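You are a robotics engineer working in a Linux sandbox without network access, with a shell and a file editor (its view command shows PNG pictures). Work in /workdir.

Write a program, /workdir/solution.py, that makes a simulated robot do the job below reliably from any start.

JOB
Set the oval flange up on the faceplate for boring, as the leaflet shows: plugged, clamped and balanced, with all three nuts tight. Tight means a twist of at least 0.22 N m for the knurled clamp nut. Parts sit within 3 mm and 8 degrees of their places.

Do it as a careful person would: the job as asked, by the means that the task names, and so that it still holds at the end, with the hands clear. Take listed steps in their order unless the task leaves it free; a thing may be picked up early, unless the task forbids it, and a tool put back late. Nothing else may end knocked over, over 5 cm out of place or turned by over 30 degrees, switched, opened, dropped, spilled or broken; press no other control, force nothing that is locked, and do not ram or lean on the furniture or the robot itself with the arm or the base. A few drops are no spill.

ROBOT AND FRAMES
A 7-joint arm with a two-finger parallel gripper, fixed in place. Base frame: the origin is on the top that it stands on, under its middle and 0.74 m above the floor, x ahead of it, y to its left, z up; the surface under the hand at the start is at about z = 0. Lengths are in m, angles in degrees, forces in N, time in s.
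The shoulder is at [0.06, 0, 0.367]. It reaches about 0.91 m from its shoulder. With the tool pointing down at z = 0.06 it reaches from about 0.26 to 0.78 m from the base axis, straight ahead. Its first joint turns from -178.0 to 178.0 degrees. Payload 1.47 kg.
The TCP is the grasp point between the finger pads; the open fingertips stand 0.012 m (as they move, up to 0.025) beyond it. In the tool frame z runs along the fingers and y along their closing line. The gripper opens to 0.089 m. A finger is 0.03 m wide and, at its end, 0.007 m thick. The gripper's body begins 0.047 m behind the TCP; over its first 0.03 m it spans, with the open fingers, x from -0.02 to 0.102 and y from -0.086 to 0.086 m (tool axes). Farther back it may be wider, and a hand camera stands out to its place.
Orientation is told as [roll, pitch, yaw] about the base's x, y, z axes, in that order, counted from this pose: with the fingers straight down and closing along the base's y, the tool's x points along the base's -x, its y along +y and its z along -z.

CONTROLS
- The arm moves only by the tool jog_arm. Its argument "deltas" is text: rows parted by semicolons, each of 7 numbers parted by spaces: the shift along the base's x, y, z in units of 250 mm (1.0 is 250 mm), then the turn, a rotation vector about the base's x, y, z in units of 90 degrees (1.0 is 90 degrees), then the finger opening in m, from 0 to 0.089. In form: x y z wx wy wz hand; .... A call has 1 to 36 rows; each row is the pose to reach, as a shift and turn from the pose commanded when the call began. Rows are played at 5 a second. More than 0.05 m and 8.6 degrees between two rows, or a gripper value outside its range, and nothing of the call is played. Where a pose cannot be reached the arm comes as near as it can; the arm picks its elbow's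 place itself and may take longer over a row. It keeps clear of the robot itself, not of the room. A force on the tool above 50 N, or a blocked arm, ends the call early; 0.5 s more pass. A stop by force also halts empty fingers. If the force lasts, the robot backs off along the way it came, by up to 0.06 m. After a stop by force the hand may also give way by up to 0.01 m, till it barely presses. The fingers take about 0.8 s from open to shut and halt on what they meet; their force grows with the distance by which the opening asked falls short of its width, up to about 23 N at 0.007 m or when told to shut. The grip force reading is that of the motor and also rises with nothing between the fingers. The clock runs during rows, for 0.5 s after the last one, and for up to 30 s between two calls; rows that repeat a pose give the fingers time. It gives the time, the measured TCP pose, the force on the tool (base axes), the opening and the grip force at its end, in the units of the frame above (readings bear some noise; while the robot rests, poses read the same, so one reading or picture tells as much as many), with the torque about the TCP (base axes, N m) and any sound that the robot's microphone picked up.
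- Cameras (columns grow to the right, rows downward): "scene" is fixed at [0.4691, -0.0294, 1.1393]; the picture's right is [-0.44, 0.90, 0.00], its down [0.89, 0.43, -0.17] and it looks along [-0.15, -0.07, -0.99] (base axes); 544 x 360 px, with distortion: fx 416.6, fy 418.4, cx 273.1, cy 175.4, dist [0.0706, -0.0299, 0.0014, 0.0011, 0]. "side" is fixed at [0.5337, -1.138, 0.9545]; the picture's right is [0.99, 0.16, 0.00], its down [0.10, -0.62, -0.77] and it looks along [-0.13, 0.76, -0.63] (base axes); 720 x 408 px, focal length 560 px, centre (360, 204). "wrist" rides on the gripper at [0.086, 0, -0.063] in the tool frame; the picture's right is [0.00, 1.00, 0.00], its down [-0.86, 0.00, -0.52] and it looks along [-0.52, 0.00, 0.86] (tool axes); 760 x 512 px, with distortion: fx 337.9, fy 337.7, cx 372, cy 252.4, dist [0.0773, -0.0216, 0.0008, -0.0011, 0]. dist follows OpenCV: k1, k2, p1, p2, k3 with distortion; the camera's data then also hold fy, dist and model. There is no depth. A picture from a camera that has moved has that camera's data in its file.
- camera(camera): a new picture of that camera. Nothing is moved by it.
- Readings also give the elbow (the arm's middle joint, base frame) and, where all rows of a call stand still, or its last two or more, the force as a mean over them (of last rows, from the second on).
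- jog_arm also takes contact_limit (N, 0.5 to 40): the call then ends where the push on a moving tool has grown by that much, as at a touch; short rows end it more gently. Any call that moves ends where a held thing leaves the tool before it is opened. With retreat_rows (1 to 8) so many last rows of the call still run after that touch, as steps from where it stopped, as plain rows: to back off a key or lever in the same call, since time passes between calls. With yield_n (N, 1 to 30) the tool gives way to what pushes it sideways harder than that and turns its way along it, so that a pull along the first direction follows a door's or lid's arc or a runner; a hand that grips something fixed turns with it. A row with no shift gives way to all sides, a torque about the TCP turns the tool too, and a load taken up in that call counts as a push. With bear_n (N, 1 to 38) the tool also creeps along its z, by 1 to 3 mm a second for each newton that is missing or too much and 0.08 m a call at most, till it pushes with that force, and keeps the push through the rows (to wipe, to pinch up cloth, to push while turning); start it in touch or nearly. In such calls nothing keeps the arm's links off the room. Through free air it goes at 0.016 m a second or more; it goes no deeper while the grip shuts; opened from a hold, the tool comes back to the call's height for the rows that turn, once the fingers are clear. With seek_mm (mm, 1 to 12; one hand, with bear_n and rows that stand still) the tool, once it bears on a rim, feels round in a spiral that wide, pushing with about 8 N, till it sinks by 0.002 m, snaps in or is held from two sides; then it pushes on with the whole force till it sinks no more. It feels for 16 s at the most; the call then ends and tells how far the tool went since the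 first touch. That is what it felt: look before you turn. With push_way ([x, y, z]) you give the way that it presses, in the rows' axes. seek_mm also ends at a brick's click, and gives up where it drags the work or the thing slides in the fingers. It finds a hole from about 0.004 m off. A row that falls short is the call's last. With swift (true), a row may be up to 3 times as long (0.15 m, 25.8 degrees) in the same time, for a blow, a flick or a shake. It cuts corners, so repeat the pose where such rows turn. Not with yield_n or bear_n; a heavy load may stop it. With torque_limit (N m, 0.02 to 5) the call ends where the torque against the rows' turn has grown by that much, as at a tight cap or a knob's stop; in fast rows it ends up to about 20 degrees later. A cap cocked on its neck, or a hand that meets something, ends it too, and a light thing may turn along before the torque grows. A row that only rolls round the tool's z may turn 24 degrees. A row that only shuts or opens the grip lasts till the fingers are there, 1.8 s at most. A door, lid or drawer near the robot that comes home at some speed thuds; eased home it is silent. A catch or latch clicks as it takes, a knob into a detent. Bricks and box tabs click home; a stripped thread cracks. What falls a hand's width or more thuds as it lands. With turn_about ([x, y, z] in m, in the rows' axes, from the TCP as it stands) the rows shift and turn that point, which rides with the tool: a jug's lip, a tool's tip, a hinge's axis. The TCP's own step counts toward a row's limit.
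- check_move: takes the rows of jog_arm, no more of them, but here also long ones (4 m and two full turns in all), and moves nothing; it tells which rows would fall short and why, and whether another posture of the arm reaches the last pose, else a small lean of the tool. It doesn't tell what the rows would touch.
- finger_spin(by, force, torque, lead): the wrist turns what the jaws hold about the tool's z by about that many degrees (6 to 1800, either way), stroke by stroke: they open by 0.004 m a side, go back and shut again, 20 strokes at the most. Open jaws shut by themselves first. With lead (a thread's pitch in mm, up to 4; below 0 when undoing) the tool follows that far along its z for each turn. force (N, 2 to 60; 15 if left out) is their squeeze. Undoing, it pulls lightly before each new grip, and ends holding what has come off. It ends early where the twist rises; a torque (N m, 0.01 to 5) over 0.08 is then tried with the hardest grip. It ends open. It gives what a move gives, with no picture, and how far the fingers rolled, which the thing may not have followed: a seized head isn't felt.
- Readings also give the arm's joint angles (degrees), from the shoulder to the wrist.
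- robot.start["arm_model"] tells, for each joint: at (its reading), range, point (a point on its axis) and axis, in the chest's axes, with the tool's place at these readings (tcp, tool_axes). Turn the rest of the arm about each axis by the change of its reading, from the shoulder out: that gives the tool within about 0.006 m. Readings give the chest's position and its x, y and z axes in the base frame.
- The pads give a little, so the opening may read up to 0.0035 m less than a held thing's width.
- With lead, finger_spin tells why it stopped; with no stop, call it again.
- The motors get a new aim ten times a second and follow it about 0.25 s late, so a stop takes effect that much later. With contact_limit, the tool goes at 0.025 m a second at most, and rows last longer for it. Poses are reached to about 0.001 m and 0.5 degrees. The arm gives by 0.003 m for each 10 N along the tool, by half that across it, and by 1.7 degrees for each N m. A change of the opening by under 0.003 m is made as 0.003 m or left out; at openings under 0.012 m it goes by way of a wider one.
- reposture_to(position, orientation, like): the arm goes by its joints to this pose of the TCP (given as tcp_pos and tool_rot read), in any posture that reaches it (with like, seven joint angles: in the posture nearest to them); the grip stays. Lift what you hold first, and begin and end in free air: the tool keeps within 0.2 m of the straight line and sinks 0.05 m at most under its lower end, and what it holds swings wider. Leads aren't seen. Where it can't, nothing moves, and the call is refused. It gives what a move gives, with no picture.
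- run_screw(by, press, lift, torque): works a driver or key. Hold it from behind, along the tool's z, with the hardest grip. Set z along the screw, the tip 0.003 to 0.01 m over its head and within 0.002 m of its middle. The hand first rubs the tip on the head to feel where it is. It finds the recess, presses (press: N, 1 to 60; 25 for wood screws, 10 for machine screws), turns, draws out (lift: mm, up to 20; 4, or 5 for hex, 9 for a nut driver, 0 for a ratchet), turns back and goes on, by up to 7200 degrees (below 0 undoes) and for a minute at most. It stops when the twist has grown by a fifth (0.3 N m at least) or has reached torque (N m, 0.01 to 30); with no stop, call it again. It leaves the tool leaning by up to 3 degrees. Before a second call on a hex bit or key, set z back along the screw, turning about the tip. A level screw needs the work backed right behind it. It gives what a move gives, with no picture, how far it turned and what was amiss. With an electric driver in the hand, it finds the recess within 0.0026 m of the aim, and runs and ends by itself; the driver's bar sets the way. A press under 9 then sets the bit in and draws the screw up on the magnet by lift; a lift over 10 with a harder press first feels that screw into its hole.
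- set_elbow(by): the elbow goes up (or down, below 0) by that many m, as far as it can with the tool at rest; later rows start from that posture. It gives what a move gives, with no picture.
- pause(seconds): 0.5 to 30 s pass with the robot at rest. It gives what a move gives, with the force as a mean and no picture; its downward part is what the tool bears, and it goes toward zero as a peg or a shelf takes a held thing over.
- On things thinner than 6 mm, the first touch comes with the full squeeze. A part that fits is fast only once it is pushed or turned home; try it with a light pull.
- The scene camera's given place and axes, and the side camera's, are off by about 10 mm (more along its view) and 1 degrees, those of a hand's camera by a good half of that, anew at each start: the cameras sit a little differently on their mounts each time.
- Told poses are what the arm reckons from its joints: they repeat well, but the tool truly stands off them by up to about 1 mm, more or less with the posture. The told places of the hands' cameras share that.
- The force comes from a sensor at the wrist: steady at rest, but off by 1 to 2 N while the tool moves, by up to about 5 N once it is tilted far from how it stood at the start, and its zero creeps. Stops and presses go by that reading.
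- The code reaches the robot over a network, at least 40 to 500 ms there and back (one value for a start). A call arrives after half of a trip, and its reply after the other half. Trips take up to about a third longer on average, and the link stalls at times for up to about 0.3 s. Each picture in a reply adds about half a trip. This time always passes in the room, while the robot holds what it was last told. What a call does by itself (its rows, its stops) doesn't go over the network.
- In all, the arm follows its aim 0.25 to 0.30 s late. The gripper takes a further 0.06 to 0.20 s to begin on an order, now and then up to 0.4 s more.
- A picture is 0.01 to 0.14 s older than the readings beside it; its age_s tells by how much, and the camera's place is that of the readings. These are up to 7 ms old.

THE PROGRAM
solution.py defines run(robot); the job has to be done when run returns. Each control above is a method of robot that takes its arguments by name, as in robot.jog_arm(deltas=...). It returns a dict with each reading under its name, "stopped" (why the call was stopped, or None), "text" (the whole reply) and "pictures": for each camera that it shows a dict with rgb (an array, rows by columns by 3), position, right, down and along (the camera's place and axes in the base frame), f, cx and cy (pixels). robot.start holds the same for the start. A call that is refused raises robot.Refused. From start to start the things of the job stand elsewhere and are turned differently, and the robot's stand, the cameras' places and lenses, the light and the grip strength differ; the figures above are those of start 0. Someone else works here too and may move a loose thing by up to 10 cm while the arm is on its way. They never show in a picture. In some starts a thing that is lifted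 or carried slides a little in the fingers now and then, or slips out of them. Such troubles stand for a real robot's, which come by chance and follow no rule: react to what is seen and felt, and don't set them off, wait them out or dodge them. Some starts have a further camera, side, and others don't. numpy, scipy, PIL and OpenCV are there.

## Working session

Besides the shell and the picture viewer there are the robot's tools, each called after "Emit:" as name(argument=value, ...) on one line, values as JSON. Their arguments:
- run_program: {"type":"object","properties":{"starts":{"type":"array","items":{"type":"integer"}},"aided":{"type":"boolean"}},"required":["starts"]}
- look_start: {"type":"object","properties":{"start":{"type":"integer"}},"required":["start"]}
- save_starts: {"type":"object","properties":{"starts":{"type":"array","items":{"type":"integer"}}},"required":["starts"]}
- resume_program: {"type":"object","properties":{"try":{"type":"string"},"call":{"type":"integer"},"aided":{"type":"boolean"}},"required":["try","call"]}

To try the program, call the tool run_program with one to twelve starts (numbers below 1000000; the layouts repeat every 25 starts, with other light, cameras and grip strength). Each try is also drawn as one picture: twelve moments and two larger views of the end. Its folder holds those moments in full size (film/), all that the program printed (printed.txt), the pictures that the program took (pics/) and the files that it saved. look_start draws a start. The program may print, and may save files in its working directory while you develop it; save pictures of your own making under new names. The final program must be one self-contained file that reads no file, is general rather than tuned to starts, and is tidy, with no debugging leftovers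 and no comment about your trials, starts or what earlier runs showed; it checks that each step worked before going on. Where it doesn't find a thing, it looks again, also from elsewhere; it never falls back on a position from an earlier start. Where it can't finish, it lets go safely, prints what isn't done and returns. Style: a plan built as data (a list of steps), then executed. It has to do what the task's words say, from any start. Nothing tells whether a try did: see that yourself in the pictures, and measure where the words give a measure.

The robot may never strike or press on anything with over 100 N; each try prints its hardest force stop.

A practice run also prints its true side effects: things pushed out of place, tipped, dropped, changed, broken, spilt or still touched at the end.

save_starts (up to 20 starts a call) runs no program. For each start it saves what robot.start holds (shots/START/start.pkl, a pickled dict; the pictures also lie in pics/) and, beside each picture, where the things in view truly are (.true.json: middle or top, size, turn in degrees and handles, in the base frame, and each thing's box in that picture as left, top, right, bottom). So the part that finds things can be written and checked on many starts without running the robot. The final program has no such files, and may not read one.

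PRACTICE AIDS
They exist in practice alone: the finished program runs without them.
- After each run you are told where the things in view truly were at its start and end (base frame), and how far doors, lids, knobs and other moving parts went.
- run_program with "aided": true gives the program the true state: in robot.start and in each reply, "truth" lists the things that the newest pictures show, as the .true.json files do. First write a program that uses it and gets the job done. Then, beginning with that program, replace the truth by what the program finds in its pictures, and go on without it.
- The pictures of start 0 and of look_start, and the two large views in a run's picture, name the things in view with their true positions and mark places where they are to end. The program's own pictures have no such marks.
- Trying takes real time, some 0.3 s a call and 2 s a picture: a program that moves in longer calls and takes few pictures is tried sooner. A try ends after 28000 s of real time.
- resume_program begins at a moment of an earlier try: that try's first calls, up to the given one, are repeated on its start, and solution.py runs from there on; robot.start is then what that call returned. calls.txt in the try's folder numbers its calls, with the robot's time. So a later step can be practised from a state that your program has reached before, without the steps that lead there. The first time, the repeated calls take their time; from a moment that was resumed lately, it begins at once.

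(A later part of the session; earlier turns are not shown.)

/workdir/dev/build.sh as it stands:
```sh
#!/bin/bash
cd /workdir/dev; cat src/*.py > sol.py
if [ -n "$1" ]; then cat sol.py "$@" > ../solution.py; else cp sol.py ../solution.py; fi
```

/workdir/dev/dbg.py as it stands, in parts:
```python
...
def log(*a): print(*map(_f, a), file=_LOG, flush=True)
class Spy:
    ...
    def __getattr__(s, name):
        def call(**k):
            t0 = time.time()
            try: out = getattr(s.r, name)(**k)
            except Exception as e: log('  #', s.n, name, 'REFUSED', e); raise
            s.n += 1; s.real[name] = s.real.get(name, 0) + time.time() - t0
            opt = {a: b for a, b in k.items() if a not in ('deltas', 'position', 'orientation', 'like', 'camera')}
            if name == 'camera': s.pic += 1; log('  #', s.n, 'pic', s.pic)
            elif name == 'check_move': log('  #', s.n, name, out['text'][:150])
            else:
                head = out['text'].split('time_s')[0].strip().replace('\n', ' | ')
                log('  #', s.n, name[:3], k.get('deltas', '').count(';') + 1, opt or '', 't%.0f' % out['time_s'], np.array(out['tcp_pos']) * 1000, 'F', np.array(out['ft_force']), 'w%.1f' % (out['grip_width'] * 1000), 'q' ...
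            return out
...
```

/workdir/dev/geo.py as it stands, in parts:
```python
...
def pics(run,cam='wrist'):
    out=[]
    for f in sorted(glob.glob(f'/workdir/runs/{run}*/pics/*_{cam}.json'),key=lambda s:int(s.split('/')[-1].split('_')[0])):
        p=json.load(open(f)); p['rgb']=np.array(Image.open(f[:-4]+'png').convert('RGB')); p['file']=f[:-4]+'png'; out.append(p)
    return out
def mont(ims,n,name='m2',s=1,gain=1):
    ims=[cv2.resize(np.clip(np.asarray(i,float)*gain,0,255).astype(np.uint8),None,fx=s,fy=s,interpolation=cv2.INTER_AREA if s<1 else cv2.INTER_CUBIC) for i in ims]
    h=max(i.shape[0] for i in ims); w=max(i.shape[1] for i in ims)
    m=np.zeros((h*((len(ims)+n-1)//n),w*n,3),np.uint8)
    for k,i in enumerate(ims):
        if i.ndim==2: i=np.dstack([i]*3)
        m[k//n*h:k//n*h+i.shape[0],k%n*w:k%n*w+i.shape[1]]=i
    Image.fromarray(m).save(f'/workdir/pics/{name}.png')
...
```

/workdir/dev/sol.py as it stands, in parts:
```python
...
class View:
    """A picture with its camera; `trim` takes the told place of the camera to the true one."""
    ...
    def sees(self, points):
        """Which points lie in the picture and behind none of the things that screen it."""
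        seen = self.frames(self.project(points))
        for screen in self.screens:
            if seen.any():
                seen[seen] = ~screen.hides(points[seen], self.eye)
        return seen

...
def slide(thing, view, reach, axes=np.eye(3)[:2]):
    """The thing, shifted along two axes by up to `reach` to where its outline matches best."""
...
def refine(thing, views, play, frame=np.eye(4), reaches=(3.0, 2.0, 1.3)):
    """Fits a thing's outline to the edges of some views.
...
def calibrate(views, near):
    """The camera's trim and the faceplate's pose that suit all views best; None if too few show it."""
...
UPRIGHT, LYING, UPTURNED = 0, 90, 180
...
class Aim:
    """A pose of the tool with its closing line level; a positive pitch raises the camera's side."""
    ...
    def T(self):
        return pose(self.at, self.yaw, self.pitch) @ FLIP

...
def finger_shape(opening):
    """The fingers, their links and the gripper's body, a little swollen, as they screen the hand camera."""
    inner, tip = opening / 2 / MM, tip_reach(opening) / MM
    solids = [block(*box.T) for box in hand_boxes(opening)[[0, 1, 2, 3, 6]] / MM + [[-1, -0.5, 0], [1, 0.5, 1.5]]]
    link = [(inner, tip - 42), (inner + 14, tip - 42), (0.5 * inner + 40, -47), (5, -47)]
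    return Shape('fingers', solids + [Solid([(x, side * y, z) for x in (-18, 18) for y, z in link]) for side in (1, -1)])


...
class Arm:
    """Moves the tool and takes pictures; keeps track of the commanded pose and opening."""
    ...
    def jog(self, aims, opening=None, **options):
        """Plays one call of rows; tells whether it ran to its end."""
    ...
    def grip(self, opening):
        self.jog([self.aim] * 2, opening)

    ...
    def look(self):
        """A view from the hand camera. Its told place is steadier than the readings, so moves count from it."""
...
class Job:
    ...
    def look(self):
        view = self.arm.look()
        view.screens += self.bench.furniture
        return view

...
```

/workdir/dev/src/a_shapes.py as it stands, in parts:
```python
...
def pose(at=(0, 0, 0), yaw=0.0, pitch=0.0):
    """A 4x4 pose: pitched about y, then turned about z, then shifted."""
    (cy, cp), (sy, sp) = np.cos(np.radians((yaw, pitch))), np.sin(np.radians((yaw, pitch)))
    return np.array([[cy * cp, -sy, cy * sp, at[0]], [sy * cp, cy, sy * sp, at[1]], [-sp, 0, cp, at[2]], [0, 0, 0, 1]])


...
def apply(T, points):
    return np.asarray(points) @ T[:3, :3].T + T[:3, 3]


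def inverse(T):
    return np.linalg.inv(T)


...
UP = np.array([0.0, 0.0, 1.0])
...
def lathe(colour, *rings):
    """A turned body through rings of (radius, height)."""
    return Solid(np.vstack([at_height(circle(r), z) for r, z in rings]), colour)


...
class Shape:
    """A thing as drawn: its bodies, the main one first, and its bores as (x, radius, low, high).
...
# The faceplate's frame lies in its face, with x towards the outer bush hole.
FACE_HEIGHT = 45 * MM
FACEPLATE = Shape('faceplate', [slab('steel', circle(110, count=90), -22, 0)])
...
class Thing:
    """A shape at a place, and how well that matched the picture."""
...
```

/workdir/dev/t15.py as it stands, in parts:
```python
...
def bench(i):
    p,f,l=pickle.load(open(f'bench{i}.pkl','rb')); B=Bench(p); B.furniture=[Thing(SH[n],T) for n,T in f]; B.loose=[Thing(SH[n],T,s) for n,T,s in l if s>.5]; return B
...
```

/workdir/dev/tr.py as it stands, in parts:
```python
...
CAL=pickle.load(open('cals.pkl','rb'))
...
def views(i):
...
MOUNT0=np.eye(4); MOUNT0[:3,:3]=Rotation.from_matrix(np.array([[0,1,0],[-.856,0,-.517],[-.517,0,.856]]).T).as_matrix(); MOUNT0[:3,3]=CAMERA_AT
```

```bash
cd /workdir/runs; ls -d 009*; cut -c1-300 009*/log.txt; cd ../dev;  python -c "
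import geo
P=geo.pics('009'); print(len(P))
geo.mont([p['rgb'] for p in P[-4:]],4,s=0.5)
"
```

```text
009_start0
  # 1 pic 1
  # 2 jog 2  t170 [295.4 144.5 78.2] F [-0.3 -0.4 -0.3] w29.7 q 9 6 19 167 -11 8 9  
  # 3 pic 2
  # 4 jog 2 {'contact_limit': 6} t173 [294.9 143.5 37.9] F [-0.4 -0.2 -0.4] w29.7 q 27 18 -3 164 -27 -2 21  
  # 5 pic 3
  # 6 jog 2  t174 [294.8 143.6 37.9] F [0.1 -0.1 -0.3] w0.0 q 29 18 -4 164 -27 -2 22  
  # 7 pic 4
  # 8 jog 4  t176 [295.4 143.1 137.9] F [-1.1 0.0 -0.5] w0.0 q 5 -14 31 168 17 25 -11  
{'camera': 5.309014081954956, 'jog_arm': 6.609076023101807}
  # 9 jog 16  t180 [419.9 -151.1 140.1] F [-0.7 -0.1 -0.1] w0.0 q -38 6 15 146 -4 28 60  
  # 10 set 1 {'by': 0.3} t181 [419.8 -150.8 140.2] F [-0.7 0.0 -0.3] w0.0 q -38 6 15 146 -4 28 60  
time_s: 180.9
tcp_pos: [0.4198, -0.1508, 0.1402]
tool_rot: [-0.1, 0.3, 99.9]
ft_force: [-0.7, 0.0, -0.3]
torque: [0.0, -0.1, 0.0]
grip_width: 0.0
gripper_force: 18.6
joint angles: [-37.9, 6.4, 14.8, 145.8, -4.0, 27.8, 60.4]
elbow: [0.134, -0.0402, 0.653]
out of reach, approached as far as the arm can: row 1
chest position: [-0.0002, -0.0, 0.3669]
chest axes: [[1.0, 0.0, 0.0], [0.0, 1.0, 0.0], [0.0, 0.0, 1.0]] [0.134, -0.0402, 0.653]
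  # 11 jog 16  t185 [354.0 -8.8 158.5] F [-0.3 -0.4 0.1] w0.0 q -20 -15 20 164 10 30 -51  
  # 12 jog 6  t187 [419.9 -150.7 139.9] F [-0.8 0.0 0.2] w0.0 q -28 6 5 146 -1 28 -102  
  # 13 set 1 {'by': 0.3} t188 [419.8 -150.3 139.9] F [-0.8 -0.2 0.0] w0.0 q -28 6 5 146 -1 28 -102  
time_s: 187.8
tcp_pos: [0.4198, -0.1503, 0.1399]
tool_rot: [-0.1, 0.1, -100.3]
ft_force: [-0.8, -0.2, 0.0]
torque: [0.02, -0.12, 0.0]
grip_width: 0.0
gripper_force: 19.6
joint angles: [-28.1, 6.3, 5.3, 145.6, -1.1, 28.2, -101.6]
elbow: [0.1369, -0.035, 0.6523]
out of reach, approached as far as the arm can: row 1
chest position: [-0.0002, -0.0, 0.3669]
chest axes: [[1.0, 0.0, 0.0], [0.0, 1.0, 0.0], [0.0, 0.0, 1.0]] [0.1369, -0.035, 0.6523]
{'camera': 5.309014081954956, 'jog_arm': 15.634666204452515, 'set_elbow': 2.370194435119629}
4
```

View /workdir/pics/m2.png

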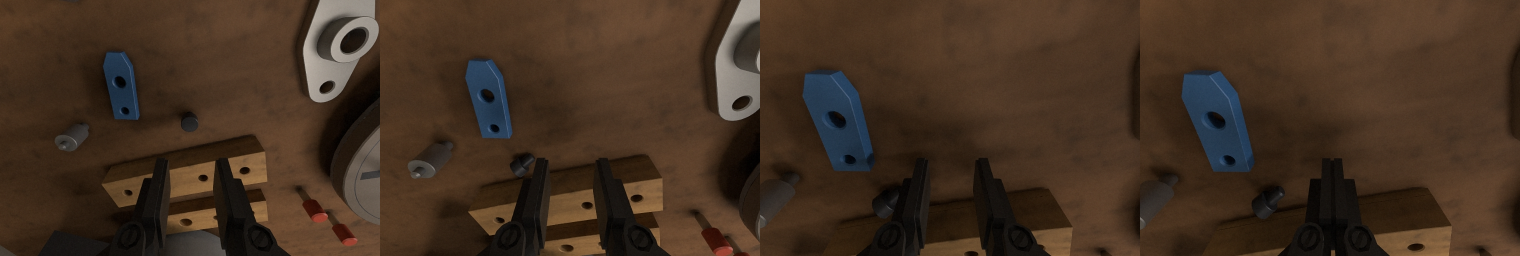

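```bash
cd /workdir/dev
cat > ../solution.py <<'E'
import time
def run(robot):
    t=time.time(); robot.pause(seconds=20); print('%.0f %.0f'%(t%1000,time.time()%1000))
E
```

```text
(no output)
```

Emit:
run_program(starts=[25,26,27,28])

```text
start 25: the program ran to its end; ended at 21 s after 1 calls; force stops 0; side effects: none; picture: runs/010_start25/film.png
truly, at the start (base frame, m): oval flange middle [0.416, 0.078, 0.014], turned -138.0 degrees; locating bush middle [0.159, 0.264, 0.011], turned -63.0 degrees; rest button middle [0.342, -0.206, 0.011], turned 26.0 degrees; red locating plug middle [0.27, -0.052, 0.021], turned -75.0 degrees; heel post middle [0.222, 0.242, 0.021], turned -21.0 degrees; blue strap clamp middle [0.289, 0.219, 0.005], turned 118.0 degrees; locating bush middle [0.336, 0.187, 0.011], turned 144.0 degrees; rest button middle [0.294, 0.144, 0.011], turned 160.0 degrees; red locating plug middle [0.254, -0.125, 0.021], turned 146.0 degrees; heel post middle [0.346, 0.274, 0.021], turned 38.0 degrees; blue strap clamp middle [0.256, 0.371, 0.005], turned 121.0 degrees; large balance weight middle [0.688, -0.21, 0.007], turned -70.0 degrees; small balance weight middle [0.545, -0.341, 0.007], turned 9.0 degrees; thick clamp washer middle [0.585, -0.246, 0.023], turned -46.0 degrees; thick clamp washer middle [0.619, -0.28, 0.023], turned -46.0 degrees; thick clamp washer middle [0.652, -0.315, 0.023], turned -46.0 degrees
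truly, at the end (base frame, m): oval flange middle [0.416, 0.078, 0.014], turned -138.0 degrees; locating bush middle [0.159, 0.264, 0.011], turned -63.0 degrees; rest button middle [0.342, -0.206, 0.011], turned 26.0 degrees; red locating plug middle [0.27, -0.052, 0.021], turned -75.0 degrees; heel post middle [0.222, 0.242, 0.021], turned -21.0 degrees; blue strap clamp middle [0.289, 0.219, 0.005], turned 118.0 degrees; locating bush middle [0.336, 0.187, 0.011], turned 144.0 degrees; rest button middle [0.294, 0.144, 0.011], turned 160.0 degrees; red locating plug middle [0.254, -0.125, 0.021], turned 146.0 degrees; heel post middle [0.346, 0.274, 0.021], turned 38.0 degrees; blue strap clamp middle [0.256, 0.371, 0.005], turned 121.0 degrees; large balance weight middle [0.688, -0.21, 0.007], turned -70.0 degrees; small balance weight middle [0.545, -0.341, 0.007], turned 9.0 degrees; thick clamp washer middle [0.585, -0.246, 0.023], turned -46.0 degrees; thick clamp washer middle [0.619, -0.28, 0.023], turned -46.0 degrees; thick clamp washer middle [0.652, -0.315, 0.023], turned -46.0 degrees
894 906

start 26: the program ran to its end; ended at 21 s after 1 calls; force stops 0; side effects: none; picture: runs/010_start26/film.png
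truly, at the start (base frame, m): oval flange middle [0.417, -0.04, 0.014], turned 43.0 degrees; locating bush middle [0.483, 0.315, 0.011], turned 124.0 degrees; rest button middle [0.576, 0.034, 0.011], turned 25.0 degrees; red locating plug middle [0.517, -0.001, 0.021], turned 103.0 degrees; heel post middle [0.518, 0.055, 0.021], turned 36.0 degrees; blue strap clamp middle [0.396, 0.19, 0.005], turned -172.0 degrees; locating bush middle [0.266, -0.073, 0.011], turned 101.0 degrees; rest button middle [0.597, -0.214, 0.011], turned 118.0 degrees; red locating plug middle [0.352, -0.207, 0.021], turned -41.0 degrees; heel post middle [0.465, 0.181, 0.021], turned -152.0 degrees; blue strap clamp middle [0.278, 0.29, 0.005], turned -168.0 degrees; large balance weight middle [0.694, -0.156, 0.007], turned -54.0 degrees; small balance weight middle [0.475, -0.455, 0.007], turned -104.0 degrees; thick clamp washer middle [0.645, -0.296, 0.023], turned -35.0 degrees; thick clamp washer middle [0.685, -0.323, 0.023], turned -35.0 degrees; thick clamp washer middle [0.724, -0.351, 0.023], turned -35.0 degrees
truly, at the end (base frame, m): oval flange middle [0.417, -0.04, 0.014], turned 43.0 degrees; locating bush middle [0.483, 0.315, 0.011], turned 124.0 degrees; rest button middle [0.576, 0.034, 0.011], turned 25.0 degrees; red locating plug middle [0.517, -0.001, 0.021], turned 103.0 degrees; heel post middle [0.518, 0.055, 0.021], turned 36.0 degrees; blue strap clamp middle [0.396, 0.19, 0.005], turned -172.0 degrees; locating bush middle [0.266, -0.073, 0.011], turned 101.0 degrees; rest button middle [0.597, -0.214, 0.011], turned 118.0 degrees; red locating plug middle [0.352, -0.207, 0.021], turned -41.0 degrees; heel post middle [0.465, 0.181, 0.021], turned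 -152.0 degrees; blue strap clamp middle [0.278, 0.29, 0.005], turned -168.0 degrees; large balance weight middle [0.694, -0.156, 0.007], turned -54.0 degrees; small balance weight middle [0.475, -0.455, 0.007], turned -104.0 degrees; thick clamp washer middle [0.645, -0.296, 0.023], turned -35.0 degrees; thick clamp washer middle [0.685, -0.323, 0.023], turned -35.0 degrees; thick clamp washer middle [0.724, -0.351, 0.023], turned -35.0 degrees
895 905

start 27: the program ran to its end; ended at 21 s after 1 calls; force stops 0; side effects: none; picture: runs/010_start27/film.png
truly, at the start (base frame, m): oval flange middle [0.496, -0.004, 0.014], turned -56.0 degrees; locating bush middle [0.16, 0.012, 0.019], turned -35.0 degrees; rest button middle [0.478, 0.277, 0.011], turned 26.0 degrees; red locating plug middle [0.353, 0.097, 0.021], turned 57.0 degrees; heel post middle [0.248, -0.18, 0.021], turned -64.0 degrees; blue strap clamp middle [0.416, 0.211, 0.005], turned -22.0 degrees; locating bush middle [0.329, -0.212, 0.011], turned 133.0 degrees; rest button middle [0.322, -0.3, 0.011], turned 52.0 degrees; red locating plug middle [0.423, 0.129, 0.021], turned 134.0 degrees; heel post middle [0.264, 0.283, 0.021], turned 1.0 degrees; blue strap clamp middle [0.391, 0.313, 0.005], turned 172.0 degrees; large balance weight middle [0.494, -0.434, 0.007], turned 151.0 degrees; small balance weight middle [0.709, -0.255, 0.007], turned 166.0 degrees; thick clamp washer middle [0.552, -0.378, 0.023], turned -37.0 degrees; thick clamp washer middle [0.59, -0.407, 0.023], turned -37.0 degrees; thick clamp washer middle [0.629, -0.437, 0.023], turned -37.0 degrees
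truly, at the end (base frame, m): oval flange middle [0.496, -0.004, 0.014], turned -56.0 degrees; locating bush middle [0.16, 0.012, 0.019], turned -35.0 degrees; rest button middle [0.478, 0.277, 0.011], turned 26.0 degrees; red locating plug middle [0.353, 0.097, 0.021], turned 57.0 degrees; heel post middle [0.248, -0.18, 0.021], turned -64.0 degrees; blue strap clamp middle [0.416, 0.211, 0.005], turned -22.0 degrees; locating bush middle [0.329, -0.212, 0.011], turned 133.0 degrees; rest button middle [0.322, -0.3, 0.011], turned 52.0 degrees; red locating plug middle [0.423, 0.129, 0.021], turned 134.0 degrees; heel post middle [0.264, 0.283, 0.021], turned 1.0 degrees; blue strap clamp middle [0.391, 0.313, 0.005], turned 172.0 degrees; large balance weight middle [0.494, -0.434, 0.007], turned 151.0 degrees; small balance weight middle [0.709, -0.255, 0.007], turned 166.0 degrees; thick clamp washer middle [0.552, -0.378, 0.023], turned -37.0 degrees; thick clamp washer middle [0.59, -0.407, 0.023], turned -37.0 degrees; thick clamp washer middle [0.629, -0.437, 0.023], turned -37.0 degrees
893 904

start 28: the program ran to its end; ended at 21 s after 1 calls; force stops 0; side effects: none; picture: runs/010_start28/film.png
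truly, at the start (base frame, m): oval flange middle [0.457, 0.092, 0.014], turned 71.0 degrees; locating bush middle [0.392, -0.194, 0.011], turned -121.0 degrees; rest button middle [0.372, 0.174, 0.011], turned 147.0 degrees; red locating plug middle [0.37, -0.093, 0.021], turned -23.0 degrees; heel post middle [0.32, 0.258, 0.021], turned -36.0 degrees; blue strap clamp middle [0.499, 0.255, 0.005], turned -116.0 degrees; locating bush middle [0.413, 0.235, 0.011], turned 153.0 degrees; rest button middle [0.479, -0.331, 0.011], turned 15.0 degrees; red locating plug middle [0.264, 0.284, 0.021], turned 118.0 degrees; heel post middle [0.426, -0.003, 0.021], turned 129.0 degrees; blue strap clamp middle [0.34, 0.345, 0.005], turned 74.0 degrees; large balance weight middle [0.753, -0.242, 0.007], turned 42.0 degrees; small balance weight middle [0.821, -0.309, 0.007], turned 90.0 degrees; thick clamp washer middle [0.603, -0.282, 0.023], turned -71.0 degrees; thick clamp washer middle [0.618, -0.328, 0.023], turned -71.0 degrees; thick clamp washer middle [0.633, -0.373, 0.023], turned -71.0 degrees
truly, at the end (base frame, m): oval flange middle [0.457, 0.092, 0.014], turned 71.0 degrees; locating bush middle [0.392, -0.194, 0.011], turned -121.0 degrees; rest button middle [0.372, 0.174, 0.011], turned 147.0 degrees; red locating plug middle [0.37, -0.093, 0.021], turned -23.0 degrees; heel post middle [0.32, 0.258, 0.021], turned -36.0 degrees; blue strap clamp middle [0.499, 0.255, 0.005], turned -116.0 degrees; locating bush middle [0.413, 0.235, 0.011], turned 153.0 degrees; rest button middle [0.479, -0.331, 0.011], turned 15.0 degrees; red locating plug middle [0.264, 0.284, 0.021], turned 118.0 degrees; heel post middle [0.426, -0.003, 0.021], turned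 129.0 degrees; blue strap clamp middle [0.34, 0.345, 0.005], turned 74.0 degrees; large balance weight middle [0.753, -0.242, 0.007], turned 42.0 degrees; small balance weight middle [0.821, -0.309, 0.007], turned 90.0 degrees; thick clamp washer middle [0.603, -0.282, 0.023], turned -71.0 degrees; thick clamp washer middle [0.618, -0.328, 0.023], turned -71.0 degrees; thick clamp washer middle [0.633, -0.373, 0.023], turned -71.0 degrees
893 903
```

```bash
cd /workdir/dev
python - <<'E'
s=open('dbg.py').read()
s=s.replace("head = out['text'].split('time_s')[0].strip().replace('\\n', ' | ')","head = ' | '.join(l for l in out['text'].split('\\n') if l.split(':')[0] not in ('time_s', 'tcp_pos', 'tool_rot', 'ft_force', 'torque', 'grip_width', 'gripper_force', 'joint angles', 'elbow', 'chest position', 'chest axes'))")
i=s.index("head if out['stopped']"); j=s.index("\n",i)
s=s[:i]+"'Tz%.2f' % out['torque'][2], head)"+s[j:]
open('dbg.py','w').write(s)
E
cat > exp4.py <<'E'
def run(robot):
    r=Spy(robot); arm=Arm(r); arm.opening=0.0
    for by in (1800,900,600):
        arm.reading=r.finger_spin(by=by,lead=1.5,torque=0.35); log(arm.reading['stopped'],[k for k in arm.reading if k not in robot.start]); arm.look()
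    arm.grip(0)
    a=arm.aim
    arm.jog([Aim(a.at,a.yaw-d,a.pitch) for d in range(2,22,2)],torque_limit=0.3)
    arm.reading=r.pause(seconds=0.5)
    arm.grip(0.04)
    log(r.real)
E
./build.sh dbg.py exp4.py
```

```text
(no output)
```

Emit:
resume_program(try="008_start0", call=262)

```text
start 0: the program ran to its end; ended at 533 s after 10 calls; force stops 0; side effects: none; picture: runs/011_start0/film.png
truly, at the start (base frame, m): oval flange middle [0.416, 0.078, 0.014], turned -138.0 degrees; locating bush middle [0.159, 0.264, 0.011], turned -63.0 degrees; rest button middle [0.342, -0.206, 0.011], turned 26.0 degrees; red locating plug middle [0.27, -0.052, 0.021], turned -75.0 degrees; heel post middle [0.222, 0.242, 0.021], turned -21.0 degrees; blue strap clamp middle [0.289, 0.219, 0.005], turned 118.0 degrees; locating bush middle [0.336, 0.187, 0.011], turned 144.0 degrees; rest button middle [0.294, 0.144, 0.011], turned 160.0 degrees; red locating plug middle [0.254, -0.125, 0.021], turned 146.0 degrees; heel post middle [0.346, 0.274, 0.021], turned 38.0 degrees; blue strap clamp middle [0.256, 0.371, 0.005], turned 121.0 degrees; large balance weight middle [0.688, -0.21, 0.007], turned -70.0 degrees; small balance weight middle [0.545, -0.341, 0.007], turned 9.0 degrees; thick clamp washer middle [0.585, -0.246, 0.023], turned -46.0 degrees; thick clamp washer middle [0.619, -0.28, 0.023], turned -46.0 degrees; thick clamp washer middle [0.652, -0.315, 0.023], turned -46.0 degrees
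truly, at the end (base frame, m): oval flange middle [0.435, -0.116, 0.07], turned 135.0 degrees; locating bush middle [0.463, -0.145, 0.045], turned -102.0 degrees; rest button middle [0.447, -0.105, 0.045], turned 161.0 degrees; red locating plug middle [0.463, -0.145, 0.067], turned -75.0 degrees; heel post middle [0.383, -0.169, 0.055], turned -37.0 degrees; blue strap clamp middle [0.399, -0.152, 0.073], turned 135.0 degrees; locating bush middle [0.407, -0.088, 0.045], turned 139.0 degrees; rest button middle [0.243, 0.169, 0.008], turned 168.0 degrees; red locating plug middle [0.406, -0.088, 0.067], turned 145.0 degrees; heel post middle [0.487, -0.064, 0.055], turned 42.0 degrees; blue strap clamp middle [0.471, -0.08, 0.073], turned -45.0 degrees; large balance weight middle [0.356, -0.037, 0.053], turned -66.0 degrees; small balance weight middle [0.356, -0.037, 0.067], turned 2.0 degrees; thick clamp washer middle [0.585, -0.246, 0.023], turned -46.0 degrees; thick clamp washer middle [0.619, -0.28, 0.023], turned -46.0 degrees; thick clamp washer middle [0.652, -0.315, 0.023], turned -46.0 degrees
```

```bash
cd /workdir/runs; cut -c1-700 011*/log.txt; cd ../dev;  python -c "
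import geo
P=geo.pics('011'); print(len(P))
geo.mont([p['rgb'][100:400,200:560] for p in P[-3:]],4,s=1)
"
```

```text
  # 1 fin 1 {'by': 1800, 'lead': 1.5, 'torque': 0.35} t521 [466.7 -86.6 139.6] F [0.0 -0.2 0.2] w0.0 q 31 13 -41 141 16 30 21 Tz0.01 mean force: [-0.13, -0.26, 0.1] | fingers rolled: 0.0 | strokes: 0 | stopped: the jaws are shut, and hold nothing
the jaws are shut, and hold nothing ['mean force', 'fingers rolled', 'strokes']
  # 2 pic 1
  # 3 fin 1 {'by': 900, 'lead': 1.5, 'torque': 0.35} t524 [466.7 -86.6 139.6] F [-0.1 -0.2 0.0] w0.0 q 31 13 -41 141 16 30 21 Tz0.01 mean force: [-0.13, -0.27, 0.14] | fingers rolled: 0.0 | strokes: 0 | stopped: the jaws are shut, and hold nothing
the jaws are shut, and hold nothing ['mean force', 'fingers rolled', 'strokes']
  # 4 pic 2
  # 5 fin 1 {'by': 600, 'lead': 1.5, 'torque': 0.35} t526 [466.7 -86.6 139.7] F [-0.1 -0.5 0.2] w0.0 q 31 13 -41 141 16 30 21 Tz0.01 mean force: [-0.13, -0.27, 0.14] | fingers rolled: 0.0 | strokes: 0 | stopped: the jaws are shut, and hold nothing
the jaws are shut, and hold nothing ['mean force', 'fingers rolled', 'strokes']
  # 6 pic 3
  # 7 jog 2  t528 [466.7 -86.6 139.7] F [-0.1 -0.4 0.1] w0.0 q 31 13 -41 141 16 30 21 Tz0.01 joints allow a turn about the tool's z of: [190.0, -210.0]
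  # 8 jog 10 {'torque_limit': 0.3} t530 [466.7 -86.7 139.2] F [-0.2 -0.3 0.0] w0.0 q 34 14 -44 140 18 30 40 Tz0.00 joints allow a turn about the tool's z of: [160.0, -230.0]
  # 9 pau 1 {'seconds': 0.5} t532 [466.6 -86.7 139.2] F [-0.4 -0.1 -0.1] w0.0 q 34 14 -44 140 18 30 40 Tz0.00 mean force: [-0.26, -0.26, -0.11]
  # 10 jog 2  t533 [466.6 -86.7 139.2] F [-0.3 -0.3 0.0] w39.9 q 34 14 -44 140 18 30 40 Tz0.00 mean force: [-0.29, -0.25, -0.11] | joints allow a turn about the tool's z of: [160.0, -230.0]
{'finger_spin': 6.216139793395996, 'camera': 3.901217222213745, 'jog_arm': 5.300126791000366, 'pause': 1.0395934581756592}
3
```

View /workdir/pics/m2.png

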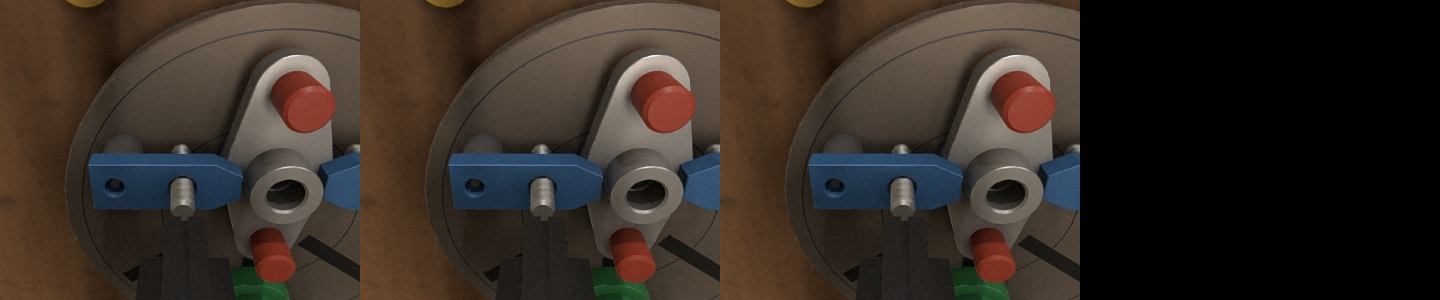

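```bash
cd /workdir/dev
cat > t16.py <<'E'
from t15 import *
import collections
Z=collections.defaultdict(list)
for i in range(25,37):
    V=views(i); B=bench(i%25); z=[]
    for v in V: v.screens+=B.furniture
    for t in B.loose:
        vs=[v for v in V if v.sees(t.landmarks).mean()>.6]
        if len(vs)>=4 and t.upright and t.T[2,3]<.004:
            r=refine(t,vs,(3,3,5,.01,.01,3 if t.shape.period else .01)); Z[t.shape.name].append(r.T[2,3]*1000); z.append(r.T[2,3]*1000)
    print(i,round(np.median(z),1),round(B.plate[2,3]*1000,1),end='; ')
print({k:(round(np.median(v),1),round(np.std(v),1)) for k,v in Z.items()})
P=geo.pics('008_start0'); V=[View(p) for p in P]; trim,plate=calibrate(V[1:11],CAL[25][1])
geo.mont([P[k]['rgb'][170:430,250:500] for k in (32,33,36,37,40,41)],6,s=1.1,gain=1.3)
E
python t16.py
```

```text
25 -1.0 45.0; 26 -0.4 45.5; 27 -0.4 45.3; 28 -0.9 45.0; 29 -0.5 45.1; 30 -0.8 45.0; 31 -1.0 45.1; 32 -0.9 45.0; 33 -0.2 46.0; 34 -0.7 45.0; 35 -0.5 45.5; 36 -0.6 45.3; {'large balance weight': (np.float64(-0.6), np.float64(0.5)), 'clamp nut': (np.float64(-0.6), np.float64(0.3)), 'strap clamp': (np.float64(-0.5), np.float64(0.4)), 'rest button': (np.float64(-1.0), np.float64(0.4)), 'oval flange': (np.float64(-0.8), np.float64(0.3)), 'locating bush': (np.float64(-1.0), np.float64(0.3)), 'locating plug': (np.float64(-0.7), np.float64(0.4)), 'heel post': (np.float64(-0.6), np.float64(0.3)), 'small balance weight': (np.float64(-0.3), np.float64(0.6))}
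```

View /workdir/pics/m2.png

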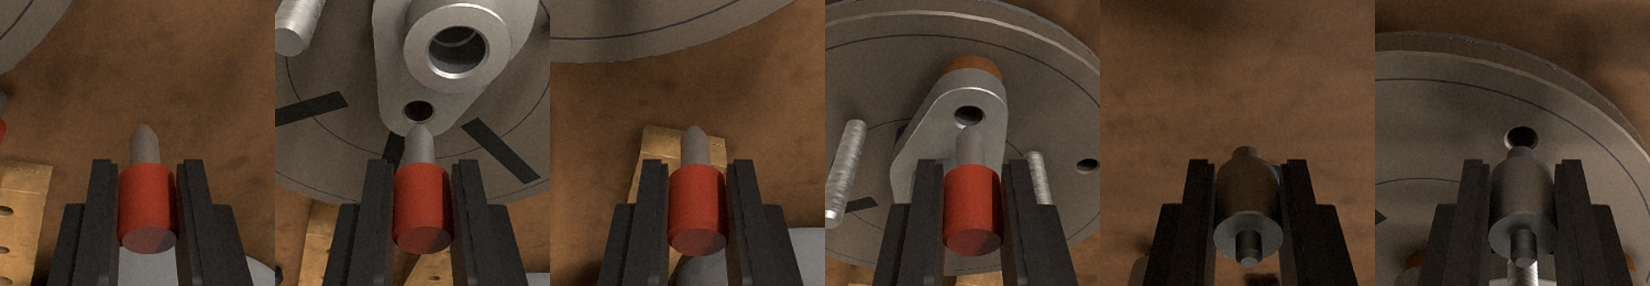

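```bash
cd /workdir/dev; sed -i 's/^FACE_HEIGHT = 45 \* MM/FACE_HEIGHT = 46 * MM/' src/a_shapes.py; ./build.sh; cat > t17.py <<'E'
from tr import *
P=geo.pics('008_start0'); V=[View(p) for p in P]; trim,plate=calibrate(V[1:11],CAL[25][1]); print(trim[:3,3]*1000,plate[:3,3]*1000)
for v in V: v.T=v.told@trim
def sc(hb,ch,tl,tr):
    s=Shape('p',[lathe('red',(9,hb),(9,42-ch),(9-ch,42)),lathe('steel',(tr,0),(5,tl),(5,hb+.5))]); out=[]
    for k,c in ((31,(.254,-.125)),(35,(.27,-.052))):
        t=refine(slide(Thing(s,pose((*c,0))),V[k],.004),[V[k]],(2,2,.3,.01,.01,.01)); out.append(t.score)
    for k in (32,33,36,37):
        tool=V[k].told@inverse(MOUNT0); V[k].screens=[Thing(finger_shape(.018),tool)]
        t=Thing(s,pose(apply(tool,(0,0,.017))-UP*.0315)); t=refine(slide(t,V[k],.004,tool[:3,:2].T),[V[k]],(2,1,2,.3,2,1),tool); out.append(t.score)
    return np.array(out)
for a in [(20,1.5,5,2),(21,1.5,5,2),(22,1.5,5,2),(23,1.5,5,2),(22,.7,5,2),(22,.3,5,2),(22,.7,7,2),(22,.7,7,3),(22,.7,9,2),(22,.7,4,3),(20,.7,7,2),(21,.7,7,2)]: s=sc(*a); print(a,s,s.mean().round(3))
E
python t17.py
```

```text
[-1.28 -2.03  3.12] [406.97 -88.7   45.99]
(20, 1.5, 5, 2) [0.84 0.79 0.53 0.37 0.48 0.33] 0.557
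(21, 1.5, 5, 2) [0.87 0.85 0.58 0.49 0.54 0.45] 0.628
(22, 1.5, 5, 2) [0.87 0.86 0.74 0.63 0.69 0.6 ] 0.734
(23, 1.5, 5, 2) [0.87 0.86 0.74 0.68 0.73 0.61] 0.749
(22, 0.7, 5, 2) [0.87 0.86 0.68 0.5  0.67 0.6 ] 0.697
(22, 0.3, 5, 2) [0.85 0.86 0.55 0.5  0.53 0.6 ] 0.649
(22, 0.7, 7, 2) [0.86 0.85 0.64 0.54 0.54 0.56] 0.665
(22, 0.7, 7, 3) [0.85 0.83 0.66 0.5  0.67 0.52] 0.67
(22, 0.7, 9, 2) [0.83 0.8  0.65 0.5  0.61 0.54] 0.654
(22, 0.7, 4, 3) [0.86 0.84 0.52 0.42 0.65 0.56] 0.642
(20, 0.7, 7, 2) [0.73 0.69 0.5  0.46 0.46 0.31] 0.527
(21, 0.7, 7, 2) [0.83 0.78 0.44 0.36 0.42 0.32] 0.527
```

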